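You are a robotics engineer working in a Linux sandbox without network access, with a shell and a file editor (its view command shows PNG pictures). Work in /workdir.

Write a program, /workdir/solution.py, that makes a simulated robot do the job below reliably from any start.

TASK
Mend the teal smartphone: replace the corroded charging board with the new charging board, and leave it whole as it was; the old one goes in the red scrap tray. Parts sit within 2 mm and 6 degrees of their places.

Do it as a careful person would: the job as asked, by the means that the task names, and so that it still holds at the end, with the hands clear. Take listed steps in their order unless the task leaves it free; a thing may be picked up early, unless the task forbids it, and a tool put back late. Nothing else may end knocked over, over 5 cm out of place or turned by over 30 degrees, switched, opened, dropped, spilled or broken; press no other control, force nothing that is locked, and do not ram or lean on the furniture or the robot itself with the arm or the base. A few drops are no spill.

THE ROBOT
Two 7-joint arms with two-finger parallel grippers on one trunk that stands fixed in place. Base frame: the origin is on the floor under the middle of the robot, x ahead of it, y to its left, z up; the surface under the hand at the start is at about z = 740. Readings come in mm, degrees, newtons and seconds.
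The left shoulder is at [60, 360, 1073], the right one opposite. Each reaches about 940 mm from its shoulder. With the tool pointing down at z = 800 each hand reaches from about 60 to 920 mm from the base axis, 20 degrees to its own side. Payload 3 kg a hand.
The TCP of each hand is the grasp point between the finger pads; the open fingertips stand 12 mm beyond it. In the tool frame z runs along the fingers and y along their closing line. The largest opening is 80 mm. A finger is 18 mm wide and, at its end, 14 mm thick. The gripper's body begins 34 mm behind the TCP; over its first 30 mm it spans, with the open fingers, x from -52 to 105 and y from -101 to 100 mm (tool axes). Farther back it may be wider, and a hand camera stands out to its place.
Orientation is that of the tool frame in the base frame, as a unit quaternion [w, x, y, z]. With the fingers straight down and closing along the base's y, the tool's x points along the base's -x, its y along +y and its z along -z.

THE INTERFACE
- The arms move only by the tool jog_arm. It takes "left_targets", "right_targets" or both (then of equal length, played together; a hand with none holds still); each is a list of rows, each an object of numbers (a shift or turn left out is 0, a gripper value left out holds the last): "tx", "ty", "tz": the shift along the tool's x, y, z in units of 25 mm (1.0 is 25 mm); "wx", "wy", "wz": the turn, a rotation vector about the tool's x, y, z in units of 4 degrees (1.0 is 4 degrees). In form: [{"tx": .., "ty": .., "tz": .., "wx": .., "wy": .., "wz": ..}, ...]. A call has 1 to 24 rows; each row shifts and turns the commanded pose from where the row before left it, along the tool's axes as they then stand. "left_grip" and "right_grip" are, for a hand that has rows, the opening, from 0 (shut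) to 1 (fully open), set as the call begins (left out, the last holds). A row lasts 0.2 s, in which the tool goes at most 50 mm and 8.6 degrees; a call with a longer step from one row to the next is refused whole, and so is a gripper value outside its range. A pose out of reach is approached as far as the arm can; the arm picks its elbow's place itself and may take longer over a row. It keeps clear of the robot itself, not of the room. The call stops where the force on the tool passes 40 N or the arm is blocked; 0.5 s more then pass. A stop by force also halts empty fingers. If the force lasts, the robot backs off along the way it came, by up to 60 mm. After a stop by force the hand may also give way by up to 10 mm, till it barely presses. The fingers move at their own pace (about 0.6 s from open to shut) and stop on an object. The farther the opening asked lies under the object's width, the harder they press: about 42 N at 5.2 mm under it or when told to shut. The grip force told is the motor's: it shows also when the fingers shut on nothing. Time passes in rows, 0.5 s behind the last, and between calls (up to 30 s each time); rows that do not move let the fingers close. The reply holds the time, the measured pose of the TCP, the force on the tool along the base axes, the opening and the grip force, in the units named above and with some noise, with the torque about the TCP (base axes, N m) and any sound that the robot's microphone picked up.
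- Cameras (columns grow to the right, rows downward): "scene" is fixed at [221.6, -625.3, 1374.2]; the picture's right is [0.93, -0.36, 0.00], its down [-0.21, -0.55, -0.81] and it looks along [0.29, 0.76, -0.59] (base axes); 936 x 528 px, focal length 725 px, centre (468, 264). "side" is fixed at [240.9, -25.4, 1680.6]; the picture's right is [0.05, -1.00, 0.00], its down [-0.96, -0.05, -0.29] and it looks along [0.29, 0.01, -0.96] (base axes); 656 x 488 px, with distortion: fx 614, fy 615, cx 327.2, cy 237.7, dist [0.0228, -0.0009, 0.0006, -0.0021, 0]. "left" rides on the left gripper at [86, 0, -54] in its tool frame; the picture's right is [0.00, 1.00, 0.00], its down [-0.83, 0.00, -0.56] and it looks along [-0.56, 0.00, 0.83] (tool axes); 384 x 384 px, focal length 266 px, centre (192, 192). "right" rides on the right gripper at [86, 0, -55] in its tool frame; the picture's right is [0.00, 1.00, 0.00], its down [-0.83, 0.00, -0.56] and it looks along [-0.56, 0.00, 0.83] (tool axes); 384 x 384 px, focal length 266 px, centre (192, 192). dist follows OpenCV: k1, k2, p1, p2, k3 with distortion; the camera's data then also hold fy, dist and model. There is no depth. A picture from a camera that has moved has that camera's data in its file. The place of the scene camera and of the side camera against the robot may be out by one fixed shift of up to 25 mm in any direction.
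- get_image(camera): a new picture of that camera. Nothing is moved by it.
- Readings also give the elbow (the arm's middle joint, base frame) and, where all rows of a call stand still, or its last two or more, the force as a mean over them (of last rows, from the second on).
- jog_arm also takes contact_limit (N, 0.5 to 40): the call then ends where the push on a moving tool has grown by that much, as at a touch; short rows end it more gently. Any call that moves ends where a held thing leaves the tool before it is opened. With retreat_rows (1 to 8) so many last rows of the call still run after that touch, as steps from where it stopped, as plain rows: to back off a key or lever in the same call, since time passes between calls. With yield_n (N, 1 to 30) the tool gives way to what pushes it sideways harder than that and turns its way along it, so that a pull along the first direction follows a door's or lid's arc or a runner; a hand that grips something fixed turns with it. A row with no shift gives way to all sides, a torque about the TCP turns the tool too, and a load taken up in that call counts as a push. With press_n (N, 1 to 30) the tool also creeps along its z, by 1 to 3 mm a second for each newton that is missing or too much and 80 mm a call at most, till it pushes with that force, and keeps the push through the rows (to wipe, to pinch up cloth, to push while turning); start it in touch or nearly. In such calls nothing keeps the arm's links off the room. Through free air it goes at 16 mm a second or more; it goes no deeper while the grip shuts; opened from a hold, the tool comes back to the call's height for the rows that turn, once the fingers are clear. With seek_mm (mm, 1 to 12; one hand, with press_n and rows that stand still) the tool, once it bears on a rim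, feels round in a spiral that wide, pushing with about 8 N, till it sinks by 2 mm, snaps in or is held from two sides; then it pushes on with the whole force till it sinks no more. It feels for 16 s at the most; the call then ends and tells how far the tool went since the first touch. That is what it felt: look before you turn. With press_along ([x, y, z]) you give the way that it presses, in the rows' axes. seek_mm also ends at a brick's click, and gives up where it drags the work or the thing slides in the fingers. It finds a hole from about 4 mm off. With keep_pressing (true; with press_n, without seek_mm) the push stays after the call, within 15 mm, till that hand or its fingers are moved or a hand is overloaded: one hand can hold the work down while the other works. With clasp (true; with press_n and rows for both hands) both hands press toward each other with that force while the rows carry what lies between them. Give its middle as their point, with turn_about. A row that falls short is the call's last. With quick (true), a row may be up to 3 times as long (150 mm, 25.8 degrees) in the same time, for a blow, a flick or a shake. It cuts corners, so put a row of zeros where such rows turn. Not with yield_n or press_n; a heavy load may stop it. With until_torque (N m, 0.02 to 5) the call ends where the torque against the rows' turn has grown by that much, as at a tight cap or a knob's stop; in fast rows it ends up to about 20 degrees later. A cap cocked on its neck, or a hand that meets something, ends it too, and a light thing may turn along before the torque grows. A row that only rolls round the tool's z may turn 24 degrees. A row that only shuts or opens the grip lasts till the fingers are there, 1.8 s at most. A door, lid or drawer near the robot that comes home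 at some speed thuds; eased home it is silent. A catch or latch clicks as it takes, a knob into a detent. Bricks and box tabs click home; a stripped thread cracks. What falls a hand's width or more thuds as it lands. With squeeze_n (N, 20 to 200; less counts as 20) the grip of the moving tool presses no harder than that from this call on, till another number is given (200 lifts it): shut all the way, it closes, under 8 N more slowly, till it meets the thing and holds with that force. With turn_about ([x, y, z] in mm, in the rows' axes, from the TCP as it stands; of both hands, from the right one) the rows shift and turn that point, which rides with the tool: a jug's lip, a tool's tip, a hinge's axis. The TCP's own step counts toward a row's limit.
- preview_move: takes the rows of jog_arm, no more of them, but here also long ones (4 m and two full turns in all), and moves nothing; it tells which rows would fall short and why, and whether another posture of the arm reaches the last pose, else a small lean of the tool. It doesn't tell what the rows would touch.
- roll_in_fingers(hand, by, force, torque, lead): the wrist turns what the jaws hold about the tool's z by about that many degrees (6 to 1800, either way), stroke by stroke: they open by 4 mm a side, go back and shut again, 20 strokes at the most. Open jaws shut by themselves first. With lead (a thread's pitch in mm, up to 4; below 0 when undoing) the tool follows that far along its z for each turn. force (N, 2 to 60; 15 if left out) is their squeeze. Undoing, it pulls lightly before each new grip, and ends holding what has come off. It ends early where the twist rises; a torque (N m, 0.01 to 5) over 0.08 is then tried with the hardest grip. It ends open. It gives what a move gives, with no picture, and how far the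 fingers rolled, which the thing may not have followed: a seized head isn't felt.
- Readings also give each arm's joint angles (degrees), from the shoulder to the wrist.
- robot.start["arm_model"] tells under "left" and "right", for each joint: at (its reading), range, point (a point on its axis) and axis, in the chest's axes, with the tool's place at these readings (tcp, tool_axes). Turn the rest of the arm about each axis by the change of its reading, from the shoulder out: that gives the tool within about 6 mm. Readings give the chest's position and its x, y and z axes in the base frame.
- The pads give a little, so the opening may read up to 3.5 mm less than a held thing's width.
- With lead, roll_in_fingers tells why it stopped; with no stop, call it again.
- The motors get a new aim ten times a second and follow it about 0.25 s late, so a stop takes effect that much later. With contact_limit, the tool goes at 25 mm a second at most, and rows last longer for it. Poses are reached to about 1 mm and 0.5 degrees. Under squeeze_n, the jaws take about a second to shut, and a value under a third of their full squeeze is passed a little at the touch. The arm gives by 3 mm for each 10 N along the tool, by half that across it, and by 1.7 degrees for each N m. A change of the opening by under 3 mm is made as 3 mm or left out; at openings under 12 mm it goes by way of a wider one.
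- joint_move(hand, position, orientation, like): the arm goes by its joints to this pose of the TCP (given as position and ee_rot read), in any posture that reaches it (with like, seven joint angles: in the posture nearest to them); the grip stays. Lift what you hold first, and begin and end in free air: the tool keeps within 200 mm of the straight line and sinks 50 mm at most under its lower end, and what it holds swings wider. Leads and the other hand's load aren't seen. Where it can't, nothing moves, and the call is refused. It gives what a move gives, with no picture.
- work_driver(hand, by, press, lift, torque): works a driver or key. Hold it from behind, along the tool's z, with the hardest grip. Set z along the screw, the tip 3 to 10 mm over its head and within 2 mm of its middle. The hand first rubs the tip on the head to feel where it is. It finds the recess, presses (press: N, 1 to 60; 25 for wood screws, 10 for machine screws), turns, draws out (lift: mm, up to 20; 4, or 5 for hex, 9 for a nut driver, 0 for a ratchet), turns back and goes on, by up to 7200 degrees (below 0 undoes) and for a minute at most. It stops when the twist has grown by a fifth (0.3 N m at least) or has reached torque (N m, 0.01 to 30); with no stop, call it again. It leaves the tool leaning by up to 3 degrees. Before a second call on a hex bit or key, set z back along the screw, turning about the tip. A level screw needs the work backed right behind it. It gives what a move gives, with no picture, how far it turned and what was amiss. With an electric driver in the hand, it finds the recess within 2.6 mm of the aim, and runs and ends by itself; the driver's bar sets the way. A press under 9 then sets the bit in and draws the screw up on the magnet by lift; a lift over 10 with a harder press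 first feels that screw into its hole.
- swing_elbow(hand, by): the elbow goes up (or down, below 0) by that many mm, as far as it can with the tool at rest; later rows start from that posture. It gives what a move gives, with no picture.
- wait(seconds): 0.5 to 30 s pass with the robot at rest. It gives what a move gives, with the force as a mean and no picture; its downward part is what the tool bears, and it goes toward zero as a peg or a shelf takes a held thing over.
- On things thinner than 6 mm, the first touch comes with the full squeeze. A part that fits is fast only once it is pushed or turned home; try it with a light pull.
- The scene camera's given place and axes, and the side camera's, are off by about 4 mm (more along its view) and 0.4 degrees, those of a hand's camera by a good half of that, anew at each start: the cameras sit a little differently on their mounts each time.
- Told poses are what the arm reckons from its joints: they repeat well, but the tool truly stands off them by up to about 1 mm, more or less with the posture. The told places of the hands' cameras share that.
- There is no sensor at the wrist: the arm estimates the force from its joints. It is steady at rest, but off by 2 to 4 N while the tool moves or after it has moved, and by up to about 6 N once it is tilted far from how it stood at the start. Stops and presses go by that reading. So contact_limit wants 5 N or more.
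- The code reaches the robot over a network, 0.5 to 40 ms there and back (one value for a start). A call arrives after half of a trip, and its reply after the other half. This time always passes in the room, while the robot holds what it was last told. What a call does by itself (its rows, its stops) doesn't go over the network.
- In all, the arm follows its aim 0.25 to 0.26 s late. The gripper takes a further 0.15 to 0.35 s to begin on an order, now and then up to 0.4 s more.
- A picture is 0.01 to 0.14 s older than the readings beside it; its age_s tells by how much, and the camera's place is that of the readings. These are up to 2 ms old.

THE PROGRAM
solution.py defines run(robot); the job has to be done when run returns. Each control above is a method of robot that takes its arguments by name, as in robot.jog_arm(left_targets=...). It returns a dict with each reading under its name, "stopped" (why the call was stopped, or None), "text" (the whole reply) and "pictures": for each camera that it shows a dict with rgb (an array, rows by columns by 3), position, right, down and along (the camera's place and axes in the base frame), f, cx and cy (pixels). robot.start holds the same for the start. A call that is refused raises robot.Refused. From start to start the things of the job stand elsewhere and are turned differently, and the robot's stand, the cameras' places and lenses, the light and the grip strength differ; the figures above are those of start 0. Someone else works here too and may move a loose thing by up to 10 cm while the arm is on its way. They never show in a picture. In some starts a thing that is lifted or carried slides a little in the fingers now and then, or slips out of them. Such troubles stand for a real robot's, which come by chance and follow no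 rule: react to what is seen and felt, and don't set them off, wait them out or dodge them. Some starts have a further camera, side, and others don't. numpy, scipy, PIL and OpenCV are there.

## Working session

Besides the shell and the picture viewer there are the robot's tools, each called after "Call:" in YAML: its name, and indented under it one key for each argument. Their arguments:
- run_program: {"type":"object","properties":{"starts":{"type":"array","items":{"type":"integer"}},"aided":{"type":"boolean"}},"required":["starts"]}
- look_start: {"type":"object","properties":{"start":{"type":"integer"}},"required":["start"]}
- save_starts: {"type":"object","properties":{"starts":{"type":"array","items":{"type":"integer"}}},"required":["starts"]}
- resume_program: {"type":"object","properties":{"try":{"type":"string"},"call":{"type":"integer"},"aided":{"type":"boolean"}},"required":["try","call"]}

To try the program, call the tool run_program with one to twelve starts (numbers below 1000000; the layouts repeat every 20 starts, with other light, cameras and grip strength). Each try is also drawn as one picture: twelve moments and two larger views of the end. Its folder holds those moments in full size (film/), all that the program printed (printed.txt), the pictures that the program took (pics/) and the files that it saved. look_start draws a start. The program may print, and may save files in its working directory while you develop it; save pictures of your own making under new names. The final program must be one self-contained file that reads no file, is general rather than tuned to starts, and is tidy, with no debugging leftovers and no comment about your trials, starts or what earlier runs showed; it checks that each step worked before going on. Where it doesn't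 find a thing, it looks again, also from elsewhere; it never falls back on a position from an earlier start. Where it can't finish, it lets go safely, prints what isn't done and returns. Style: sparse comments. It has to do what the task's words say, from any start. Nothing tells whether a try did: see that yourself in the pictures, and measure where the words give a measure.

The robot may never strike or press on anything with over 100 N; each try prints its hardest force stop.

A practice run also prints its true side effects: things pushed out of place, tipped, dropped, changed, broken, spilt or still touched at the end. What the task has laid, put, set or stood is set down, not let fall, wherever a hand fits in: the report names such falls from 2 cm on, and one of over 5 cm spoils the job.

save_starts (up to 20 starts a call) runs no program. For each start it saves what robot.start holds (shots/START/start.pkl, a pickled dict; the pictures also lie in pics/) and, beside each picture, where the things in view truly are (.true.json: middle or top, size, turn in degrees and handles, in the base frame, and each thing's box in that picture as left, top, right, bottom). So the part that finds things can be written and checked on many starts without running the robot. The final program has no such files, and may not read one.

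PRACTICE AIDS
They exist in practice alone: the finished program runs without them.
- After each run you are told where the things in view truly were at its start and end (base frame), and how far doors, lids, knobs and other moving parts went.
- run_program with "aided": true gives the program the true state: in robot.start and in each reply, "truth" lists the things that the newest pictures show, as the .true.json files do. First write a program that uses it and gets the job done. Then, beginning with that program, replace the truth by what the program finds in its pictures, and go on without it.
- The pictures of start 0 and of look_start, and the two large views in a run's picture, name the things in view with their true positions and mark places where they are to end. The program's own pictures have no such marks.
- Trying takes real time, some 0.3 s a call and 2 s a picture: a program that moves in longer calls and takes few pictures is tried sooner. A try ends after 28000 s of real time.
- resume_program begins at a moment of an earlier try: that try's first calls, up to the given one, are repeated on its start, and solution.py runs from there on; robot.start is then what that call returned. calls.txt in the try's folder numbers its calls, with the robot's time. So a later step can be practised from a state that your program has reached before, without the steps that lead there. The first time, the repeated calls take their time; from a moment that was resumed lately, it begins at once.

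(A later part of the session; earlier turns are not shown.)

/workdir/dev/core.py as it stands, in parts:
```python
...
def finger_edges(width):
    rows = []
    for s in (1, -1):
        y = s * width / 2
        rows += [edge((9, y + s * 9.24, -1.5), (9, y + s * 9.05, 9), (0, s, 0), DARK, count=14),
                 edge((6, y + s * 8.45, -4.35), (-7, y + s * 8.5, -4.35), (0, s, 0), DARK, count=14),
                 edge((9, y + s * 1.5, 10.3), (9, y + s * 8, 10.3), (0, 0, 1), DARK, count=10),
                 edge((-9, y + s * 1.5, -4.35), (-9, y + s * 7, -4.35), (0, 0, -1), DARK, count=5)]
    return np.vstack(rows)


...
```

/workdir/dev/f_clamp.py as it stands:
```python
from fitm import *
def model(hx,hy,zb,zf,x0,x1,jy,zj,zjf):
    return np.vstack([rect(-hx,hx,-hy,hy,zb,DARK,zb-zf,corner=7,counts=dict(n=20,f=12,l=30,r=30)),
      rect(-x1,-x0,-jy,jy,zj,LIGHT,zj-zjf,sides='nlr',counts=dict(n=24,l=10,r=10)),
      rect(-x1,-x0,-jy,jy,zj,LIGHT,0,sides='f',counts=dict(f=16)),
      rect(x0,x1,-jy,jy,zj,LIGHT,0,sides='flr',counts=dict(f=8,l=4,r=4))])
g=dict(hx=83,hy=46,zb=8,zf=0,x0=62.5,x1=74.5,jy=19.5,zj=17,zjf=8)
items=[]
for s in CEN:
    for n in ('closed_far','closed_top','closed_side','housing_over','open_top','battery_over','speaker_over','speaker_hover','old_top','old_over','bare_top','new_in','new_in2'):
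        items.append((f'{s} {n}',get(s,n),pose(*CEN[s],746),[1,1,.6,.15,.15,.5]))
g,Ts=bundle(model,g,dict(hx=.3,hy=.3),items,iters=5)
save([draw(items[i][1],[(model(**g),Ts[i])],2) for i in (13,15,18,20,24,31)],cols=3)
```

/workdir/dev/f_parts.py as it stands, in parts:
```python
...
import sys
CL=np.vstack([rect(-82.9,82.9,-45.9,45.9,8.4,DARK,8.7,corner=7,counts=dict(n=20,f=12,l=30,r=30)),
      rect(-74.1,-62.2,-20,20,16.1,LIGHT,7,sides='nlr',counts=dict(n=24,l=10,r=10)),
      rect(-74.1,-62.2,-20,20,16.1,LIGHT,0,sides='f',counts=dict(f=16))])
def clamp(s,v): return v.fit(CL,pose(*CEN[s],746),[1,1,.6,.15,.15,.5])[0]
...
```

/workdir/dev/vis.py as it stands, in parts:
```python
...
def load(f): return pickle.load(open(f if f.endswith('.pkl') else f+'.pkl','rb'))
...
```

```bash
cd /workdir/dev; python3 - <<'E'
s=open('core.py').read()
s=s.replace("9.24, -1.5)","9.24, -2.5)").replace("9.05, 9)","9.05, 8)").replace("-4.35","-5.3").replace("10.3","9.35")
open('core.py','w').write(s)
s=open('f_clamp.py').read()
s=s.replace("zb=8,zf=0,x0=62.5,x1=74.5,jy=19.5,zj=17,zjf=8","zb=9.4,zf=0.3,x0=62.2,x1=74.1,jy=20,zj=17,zjf=10")
open('f_clamp.py','w').write(s)
E
python3 f_clamp.py | head -5
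```

```text
{'hx': 82.68, 'hy': 45.85, 'zb': 9.47, 'zf': 0.28, 'x0': 62.11, 'x1': 73.97, 'jy': 19.95, 'zj': 17.05, 'zjf': 10.06}
{'hx': 82.63, 'hy': 45.83, 'zb': 9.49, 'zf': 0.22, 'x0': 62.12, 'x1': 73.97, 'jy': 19.96, 'zj': 17.05, 'zjf': 10.07}
{'hx': 82.71, 'hy': 45.85, 'zb': 9.43, 'zf': 0.38, 'x0': 62.14, 'x1': 74.0, 'jy': 19.96, 'zj': 17.06, 'zjf': 10.11}
{'hx': 82.74, 'hy': 45.85, 'zb': 9.42, 'zf': 0.45, 'x0': 62.15, 'x1': 74.0, 'jy': 19.95, 'zj': 17.08, 'zjf': 10.14}
{'hx': 82.75, 'hy': 45.85, 'zb': 9.42, 'zf': 0.48, 'x0': 62.15, 'x1': 74.01, 'jy': 19.95, 'zj': 17.09, 'zjf': 10.15}
```

```bash
cd /workdir/dev; sed -i 's/rect(-82.9,82.9,-45.9,45.9,8.4,DARK,8.7/rect(-82.8,82.8,-45.85,45.85,9.4,DARK,9/; s/-74.1,-62.2,-20,20,16.1,LIGHT,7/-74,-62.1,-20,20,17.05,LIGHT,6.95/; s/-74.1,-62.2,-20,20,16.1,LIGHT,0/-74,-62.1,-20,20,17.05,LIGHT,0/' f_parts.py; for p in board speaker battery housing; do python3 f_parts.py $p | tail -n +5 | grep -v '^1[3] \|^0 '; cp ../pics/z.png ../pics/z_$p.png; done
```

```text
{'hx': 7.5, 'hy': 22.82, 'zp': 0.76, 'sy': 11.25, 'px0': -6.87, 'px1': -3.2, 'py0': 12.73, 'py1': 20.85, 'dx0': 2.53, 'dx1': -1.84, 'dy0': 2.22, 'dy1': 6.59, 'r': 1.09, 'ox': -3.22, 'oy': 4.29}
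3 new_top [ 0.55  0.2   0.01 -0.   -0.    0.03] 0.96
3 new_over [ 0.43  0.52 -0.55  0.06  0.01  0.07] 0.95
3 new_hover [-0.03  1.09 -0.47 -0.5   2.07  0.01] 0.89
3 new_in [-0.02  1.17 -0.46  0.09  2.11  0.12] 0.89
3 new_in2 [-0.02  1.2  -0.45  0.03  1.95  0.06] 0.89
4 new_top [-0.4  -0.6  -0.04  0.    0.   -0.04] 0.98
4 new_over [-0.53 -0.43 -0.14  0.03  0.01 -0.07] 0.94
4 new_hover [ 0.12 -0.3   0.15 -0.27  4.79  0.21] 0.91
4 new_in [ 0.12 -0.04  0.35 -0.07  4.93  0.22] 0.89
4 new_in2 [ 0.12  0.17  0.49 -0.1   5.16  0.18] 0.93
7 new_top [-0.26  0.8  -0.08  0.    0.   -0.14] 0.99
7 new_over [-0.41  0.92 -0.42  0.05  0.01 -0.13] 0.95
7 new_hover [ 0.04  0.93 -1.11 -0.02  1.06 -0.2 ] 0.92
7 new_in [ 0.05  1.15 -0.97  0.04  1.19 -0.25] 0.91
7 new_in2 [ 0.04  1.29 -0.89 -0.02  1.06 -0.21] 0.94
{'hx': 10.39, 'hy': 24.8, 'gx0': -7.45, 'gx1': 5.84, 'gy': 11.12, 'ox': 1.06, 'oy': 17.96, 'r': 1.54, 'arch': 1.31, 'foot': 5.76}
3 open_top [-0.   -0.1   0.03 -0.    0.01 -0.14] 0.79
3 battery_over [-0.11 -0.08  0.   -0.01  0.    0.02] 0.81
3 speaker_over [-0.34 -0.11 -0.04  0.   -0.   -0.14] 0.85
3 speaker_hover [-0.28 -0.   -1.06 -0.05  0.06  0.05] 0.7
3 speaker_mat [-0.18 -0.   -1.1  -0.17  0.55 -0.03] 0.92
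3 speaker_laid [-0.29  0.2  -0.17  0.04  0.14  0.18] 0.83
3 speaker_top [ 0.43 -0.15 -0.14 -0.02 -0.03  0.2 ] 0.88
4 open_top [-0.14  0.05 -0.   -0.    0.    0.05] 0.77
4 battery_over [-0.17 -0.04 -0.01  0.01  0.01  0.06] 0.83
4 speaker_over [-0.28 -0.03 -0.01  0.01  0.02 -0.01] 0.89
4 speaker_hover [-0.83 -0.05 -0.37  0.06  0.6   0.1 ] 0.78
4 speaker_mat [-0.59 -0.04 -0.43  0.09  0.06  0.13] 0.92
4 speaker_laid [-1.11 -0.54 -0.01  0.04  0.15  0.09] 0.84
4 speaker_top [-0.24 -0.77  0.23 -0.   -0.02  0.04] 0.96
7 open_top [-0.31  0.08  0.05 -0.   -0.   -0.05] 0.74
7 battery_over [-0.32 -0.04  0.01 -0.    0.02 -0.05] 0.87
7 speaker_over [-0.51 -0.08 -0.07 -0.    0.05  0.08] 0.95
7 speaker_hover [-0.41  0.05 -1.62 -0.18  0.44  0.12] 0.75
7 speaker_mat [-0.43  0.03 -1.57 -0.25  0.4   0.02] 0.93
7 speaker_laid [-1.02 -0.36 -0.33 -0.03  0.15 -0.01] 0.83
7 speaker_top [-0.8   0.06  0.02 -0.05 -0.01 -0.12] 0.91
{'hx': 29.32, 'hy': 22.89, 'bx0': 17.37, 'bx1': 28.87, 'by': 22.12, 'px0': 20.89, 'px1': 27.37, 'y0': -4.42, 'pitch': 5.29, 'pw': 1.85, 'drop': 4.85}
3 open_top [ 0.22  0.12  0.02  0.   -0.02 -0.22] 0.82
3 battery_over [ 0.18 -0.04  0.05  0.02 -0.01 -0.08] 0.82
3 battery_hover [-1.65  0.11 -0.4   1.04 -2.76  0.86] 0.75
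3 battery_mat [ 1.65  0.01 -1.12  0.14  0.22  0.25] 0.82
3 battery_laid [ 1.43 -0.69 -0.4   0.08  0.42  0.21] 1.0
3 battery_top [ 1.25 -0.69 -0.45 -0.04 -0.04  0.2 ] 0.92
4 open_top [-0.11 -0.07  0.04  0.   -0.02 -0.18] 0.95
4 battery_over [ 0.29 -0.06  0.    0.01 -0.01 -0.1 ] 0.81
4 battery_hover [-0.37 -0.13  0.16  0.44 -0.12  0.27] 0.85
4 battery_mat [-0.92 -0.29 -2.01  0.41  1.02  0.72] 0.87
4 battery_laid [ 0.45 -0.35  0.   -0.06  0.3  -0.03] 0.98
4 battery_top [ 0.13 -0.13 -0.08  0.01 -0.09 -0.03] 0.98
7 open_top [-0.23  0.03  0.01  0.    0.01  0.12] 0.96
7 battery_over [-0.07 -0.05 -0.04  0.    0.05 -0.05] 0.84
7 battery_hover [-3.    0.02  0.24  0.88 -2.5   1.33] 0.78
7 battery_mat [ 0.68  0.03 -0.65  0.03  0.34  0.39] 0.95
7 battery_laid [ 0.84 -0.71 -0.57  0.04  0.67  0.39] 0.98
7 battery_top [ 0.7  -0.39 -0.62 -0.02  0.14  0.5 ] 1.0
{'hx': 61.86, 'hy': 29.89, 'z': 8.47, 'drop': 9.2, 'r': 7.98, 'ix0': 28.61, 'ix1': 55.37, 'iy0': 6.57, 'iy1': 23.31, 'fx': 35.26, 'fy': 14.97, 'fr': 2.1}
3 closed_far [-0.01 -0.02  0.11  0.01 -0.08  0.04] 1.0
3 closed_top [ 0.   -0.07 -0.11 -0.01 -0.02 -0.04] 1.0
3 closed_side [ 0.17  0.06 -0.1   0.1   0.02 -0.09] 1.0
3 housing_over [-0.03 -0.08  0.15  0.01 -0.01 -0.03] 1.0
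3 housing_hover [ 0.78 -0.02  0.82 -0.32  0.11  0.2 ] 0.97
3 housing_mat [ 0.94  0.04  0.54 -0.03 -0.01  0.25] 0.99
3 housing_laid [ 1.14 -0.53  0.44  0.05 -0.09  0.25] 1.0
4 closed_far [ 0.15 -0.18 -0.04 -0.   -0.02 -0.03] 0.98
4 closed_top [ 0.09 -0.05 -0.2  -0.01  0.01 -0.09] 1.0
4 closed_side [ 0.06  0.09 -0.03  0.01  0.01 -0.06] 0.99
4 housing_over [ 0.05 -0.11  0.12  0.05 -0.03 -0.01] 1.0
4 housing_hover [-0.55 -0.09  0.54  0.11 -0.45  0.05] 0.99
4 housing_mat [-0.45 -0.01  0.36  0.24 -0.52  0.07] 0.98
4 housing_laid [ 1.41 -0.37  0.25 -0.04  0.28  0.16] 0.9
7 closed_far [-0.14  0.03 -0.06  0.01  0.05  0.02] 1.0
7 closed_top [-0.44 -0.04 -0.15 -0.   -0.    0.08] 1.0
7 closed_side [0.04 0.03 0.   0.01 0.   0.02] 1.0
7 housing_over [-0.03 -0.01  0.   -0.02  0.11  0.  ] 1.0
7 housing_hover [-0.09  0.05 -0.63 -0.17  0.24 -0.08] 0.98
7 housing_mat [-0.14  0.06 -0.67 -0.02  0.22 -0.1 ] 1.0
7 housing_laid [-0.37 -0.92 -0.04  0.01  0.05  0.01] 1.0
```

View /workdir/pics/z_battery.png

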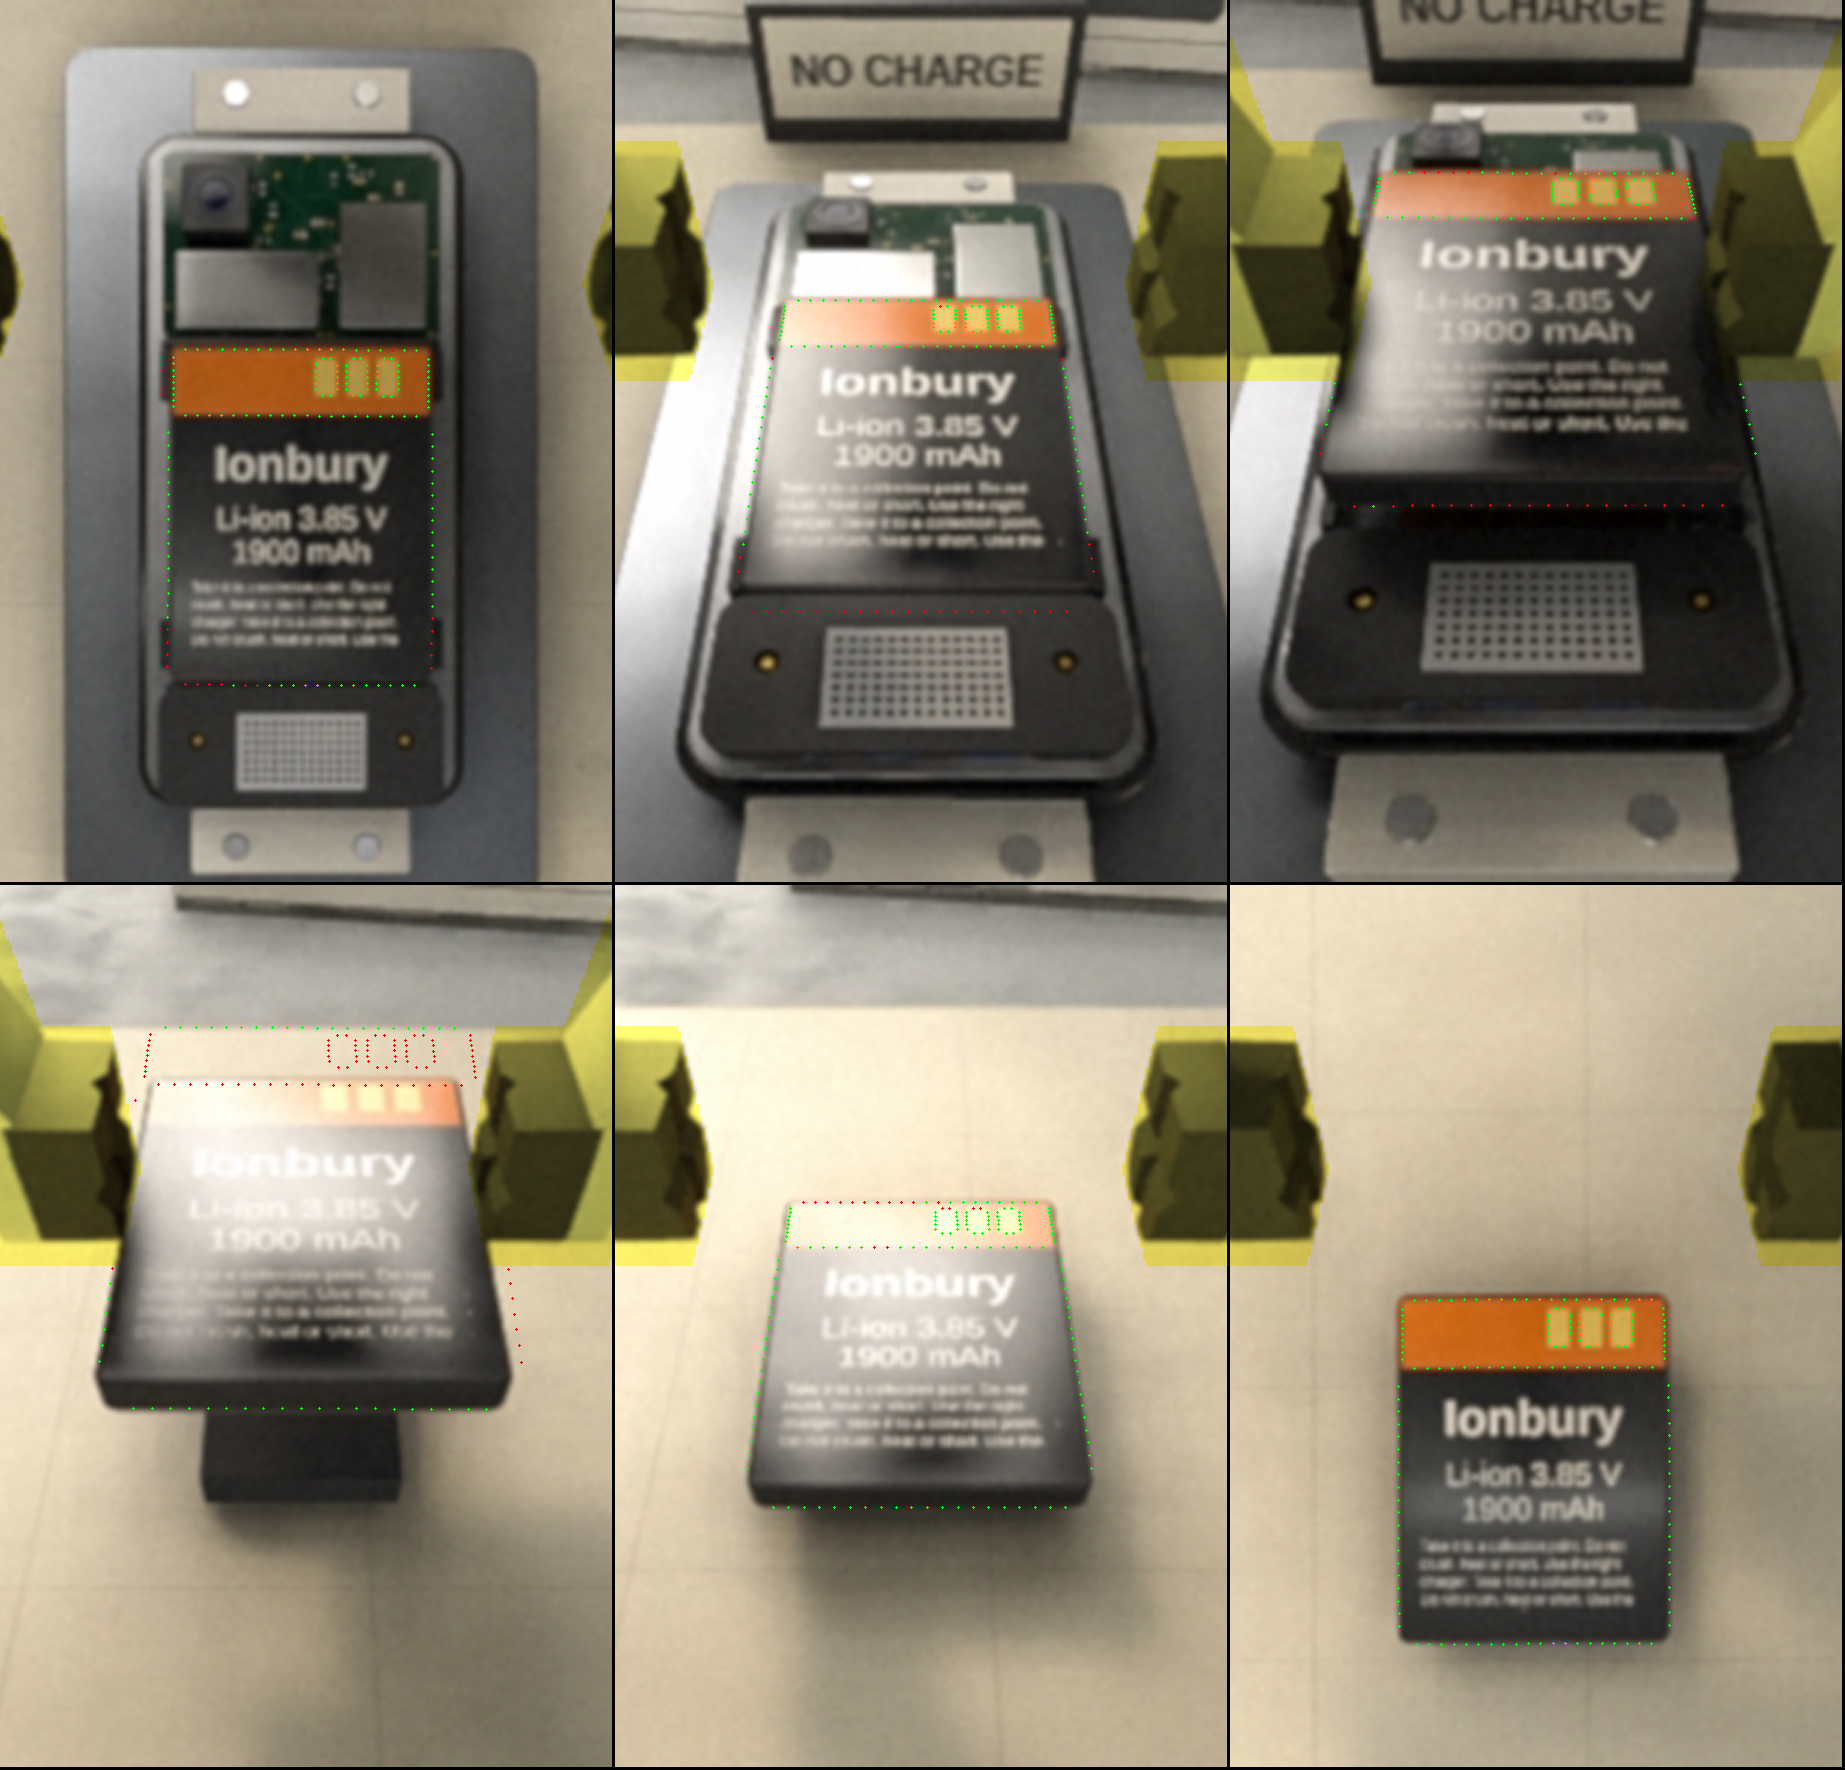

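```bash
cd /workdir/dev; python3 - <<'E'
import pickle,json,numpy as np
np.set_printoptions(suppress=True,linewidth=160)
d=pickle.load(open('../shots/3/start.pkl','rb'))
m=d['arm_model']; print(m['left'].keys() if isinstance(m['left'],dict) else type(m['left'])); print(m['left']); print(m['right'])
for s in range(20):
    d=pickle.load(open(f'../shots/{s}/start.pkl','rb')); th={}
    import glob
    for f in glob.glob(f'../shots/{s}/pics/*.true.json'):
        for t in json.load(open(f))['things']: th[t['name']]=t
    P=np.array(th['clamped smartphone']['centre']); Tr=np.array(th['red scrap tray']['centre']); lf=th.get('smartphone leaflet',{})
    r=lambda p,y:int(np.hypot(p[0]-60,p[1]-y))
    print(s,P,Tr-P,th['red scrap tray']['yaw'],'L',r(P,360),r(Tr,360),'R',r(P,-360),r(Tr,-360),'hands',d['left_position'],d['right_position'],np.array(lf.get('centre',P))-P,lf.get('size'),lf.get('yaw'),d['chest position'])
E
```

```text
dict_keys(['at', 'range', 'point', 'axis', 'slides', 'tcp', 'tool_axes'])
{'at': [6.51, -20.6, 6.08, 152.3, 2.89, 48.26, 10.33], 'range': [[-164.0, 164.0], [-99.0, 99.0], [-164.0, 164.0], [6.0, 174.0], [-164.0, 164.0], [-33.0, 179.0], [-209.0, 119.0]], 'point': [[60.0, 360.0, 0.0], [60.0, 360.0, 0.0], [-50.4, 372.6, 295.8], [24.9, 355.2, 324.7], [359.9, 290.2, 130.3], [359.9, 290.2, 130.3], [446.4, 274.5, 23.3]], 'axis': [[0.0, 0.0, -1.0], [0.1134, 0.9936, 0.0], [0.3495, -0.0399, -0.9361], [0.2112, 0.9767, 0.0372], [-0.7338, 0.1332, 0.6662], [0.1783, 0.984, -0.0004], [0.0006, 0.0003, 1.0]], 'slides': [False, False, False, False, False, False, False], 'tcp': [446.4, 274.4, -76.7], 'tool_axes': [[-1.0, -0.0011, 0.0006], [-0.0011, 1.0, -0.0003], [-0.0006, -0.0003, -1.0]]}
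{'at': [17.04, -4.17, 4.88, 131.36, 0.45, 52.8, 21.64], 'range': [[-164.0, 164.0], [-99.0, 99.0], [-164.0, 164.0], [6.0, 174.0], [-164.0, 164.0], [-33.0, 179.0], [-209.0, 119.0]], 'point': [[60.0, -360.0, 0.0], [60.0, -360.0, 0.0], [38.0, -366.7, 315.2], [114.4, -336.0, 321.1], [444.8, -204.3, 154.7], [444.8, -204.3, 154.7], [526.6, -171.8, 47.7]], 'axis': [[0.0, 0.0, 1.0], [-0.293, 0.9561, 0.0], [-0.0695, -0.0213, 0.9974], [-0.373, 0.9278, -0.0062], [0.7404, 0.2936, -0.6046], [-0.3687, 0.9296, 0.0], [0.0, 0.0, -1.0]], 'slides': [False, False, False, False, False, False, False], 'tcp': [526.6, -171.8, -52.3], 'tool_axes': [[-1.0, 0.0002, 0.0], [0.0002, 1.0, 0.0], [0.0, 0.0, -1.0]]}
0 [530.  40. 758.] [  25. -245.   -2.] -90.0 L 568 751 R 617 518 hands [528.1, 164.6, 1069.4] [562.5, -213.7, 1059.0] [283.   2. 115.] [420.0, 193.0, 265.0] -96.0 [0.1, -0.0, 1072.8]
1 [530.  90. 758.] [  27. -140.   -2.] -5.0 L 542 644 R 650 585 hands [535.1, 240.1, 1085.4] [546.8, -142.5, 1094.0] [277.  13. 115.] [420.0, 193.0, 265.0] -95.0 [-0.0, 0.0, 1073.1]
2 [480. 140. 758.] [  25. -245.   -2.] -90.0 L 474 643 R 652 512 hands [492.8, 289.2, 1010.0] [605.4, -134.6, 1089.5] [ 255. -103.  115.] [420.0, 193.0, 265.0] -88.0 [-0.0, 0.1, 1073.0]
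3 [630.  90. 758.] [ -29. -230.   -2.] -109.0 L 630 736 R 726 584 hands [446.3, 274.6, 996.4] [526.7, -171.7, 1020.6] [0. 0. 0.] None None [-0.1, -0.1, 1072.9]
4 [480. 190. 758.] [  31. -186.   -2.] 8.0 L 453 574 R 692 579 hands [460.5, 327.4, 1086.2] [482.1, -54.5, 1016.9] [ 252. -115.  115.] [420.0, 193.0, 265.0] -92.0 [-0.0, 0.1, 1072.9]
5 [630. 140. 758.] [  16. -174.   -2.] 98.0 L 610 706 R 758 670 hands [549.7, 321.1, 988.9] [523.9, -154.2, 1023.9] [255.  50. 115.] [420.0, 193.0, 265.0] -88.0 [0.1, -0.0, 1073.2]
6 [630. 140. 758.] [  32. -142.   -2.] 163.0 L 610 702 R 758 700 hands [449.9, 292.4, 1011.2] [660.1, -173.3, 1011.6] [0. 0. 0.] None None [-0.0, -0.0, 1073.0]
7 [580. 140. 758.] [  35. -132.   -2.] 20.0 L 564 657 R 721 665 hands [480.2, 292.8, 1081.3] [561.8, -172.4, 1084.2] [252.  79. 115.] [420.0, 193.0, 265.0] -92.0 [-0.0, -0.1, 1073.0]
8 [480. 190. 758.] [ -72. -229.   -2.] -157.0 L 453 529 R 692 473 hands [400.5, 336.6, 999.3] [678.6, -129.0, 1017.6] [280. -34. 115.] [420.0, 193.0, 265.0] -82.0 [-0.1, -0.1, 1072.9]
9 [580.  90. 758.] [  37. -172.   -2.] -86.0 L 585 711 R 687 622 hands [529.3, 232.6, 1071.3] [582.4, -214.3, 985.0] [253.  74. 115.] [420.0, 193.0, 265.0] -92.0 [-0.1, 0.0, 1073.0]
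10 [580.  40. 758.] [ -61. -223.   -2.] -163.0 L 610 711 R 656 491 hands [547.2, 218.4, 1000.8] [610.6, -220.4, 1042.3] [273. -13. 115.] [420.0, 193.0, 265.0] -95.0 [0.1, 0.0, 1072.9]
11 [580. 190. 758.] [  25. -245.   -2.] -90.0 L 547 685 R 756 624 hands [424.0, 298.1, 1027.9] [514.7, -120.4, 1044.3] [258. -84. 115.] [420.0, 193.0, 265.0] -92.0 [0.0, 0.0, 1073.0]
12 [580. 140. 758.] [  34. -130.   -2.] -32.0 L 564 655 R 721 666 hands [446.7, 301.9, 1038.0] [406.8, -55.3, 1048.8] [0. 0. 0.] None None [0.0, -0.2, 1072.9]
13 [680. 190. 758.] [  25. -245.   -2.] -90.0 L 642 766 R 828 713 hands [524.3, 293.4, 1032.5] [568.2, -162.0, 1079.7] [0. 0. 0.] None None [0.1, -0.2, 1072.9]
14 [680.  40. 758.] [  34. -160.   -2.] -76.0 L 697 811 R 737 696 hands [510.3, 184.9, 1073.4] [622.2, -239.3, 1066.1] [0. 0. 0.] None None [-0.0, 0.2, 1073.0]
15 [630. 190. 758.] [  25. -245.   -2.] -90.0 L 594 725 R 792 668 hands [541.8, 396.1, 1080.3] [664.2, -111.5, 1003.1] [0. 0. 0.] None None [-0.1, 0.0, 1073.0]
16 [580. 140. 758.] [  25. -245.   -2.] -90.0 L 564 716 R 721 601 hands [548.6, 295.5, 987.8] [648.7, -165.8, 1049.3] [265.  47. 115.] [420.0, 193.0, 265.0] -91.0 [-0.2, 0.0, 1072.9]
17 [580. 190. 758.] [  25. -245.   -2.] -90.0 L 547 685 R 756 624 hands [588.9, 370.7, 1041.1] [409.6, -33.2, 1095.2] [281.  -8. 115.] [420.0, 193.0, 265.0] -88.0 [0.1, -0.0, 1072.8]
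18 [630.  40. 758.] [  37. -149.   -2.] -147.0 L 653 767 R 696 656 hands [551.5, 211.5, 1055.7] [556.2, -229.2, 994.6] [272. -39. 115.] [420.0, 193.0, 265.0] -96.0 [-0.1, 0.2, 1073.0]
19 [530.  90. 758.] [  33. -174.   -2.] 111.0 L 542 670 R 650 573 hands [538.6, 317.5, 985.6] [502.4, -213.2, 1004.6] [277.   0. 115.] [420.0, 193.0, 265.0] -84.0 [0.1, -0.0, 1073.0]
```

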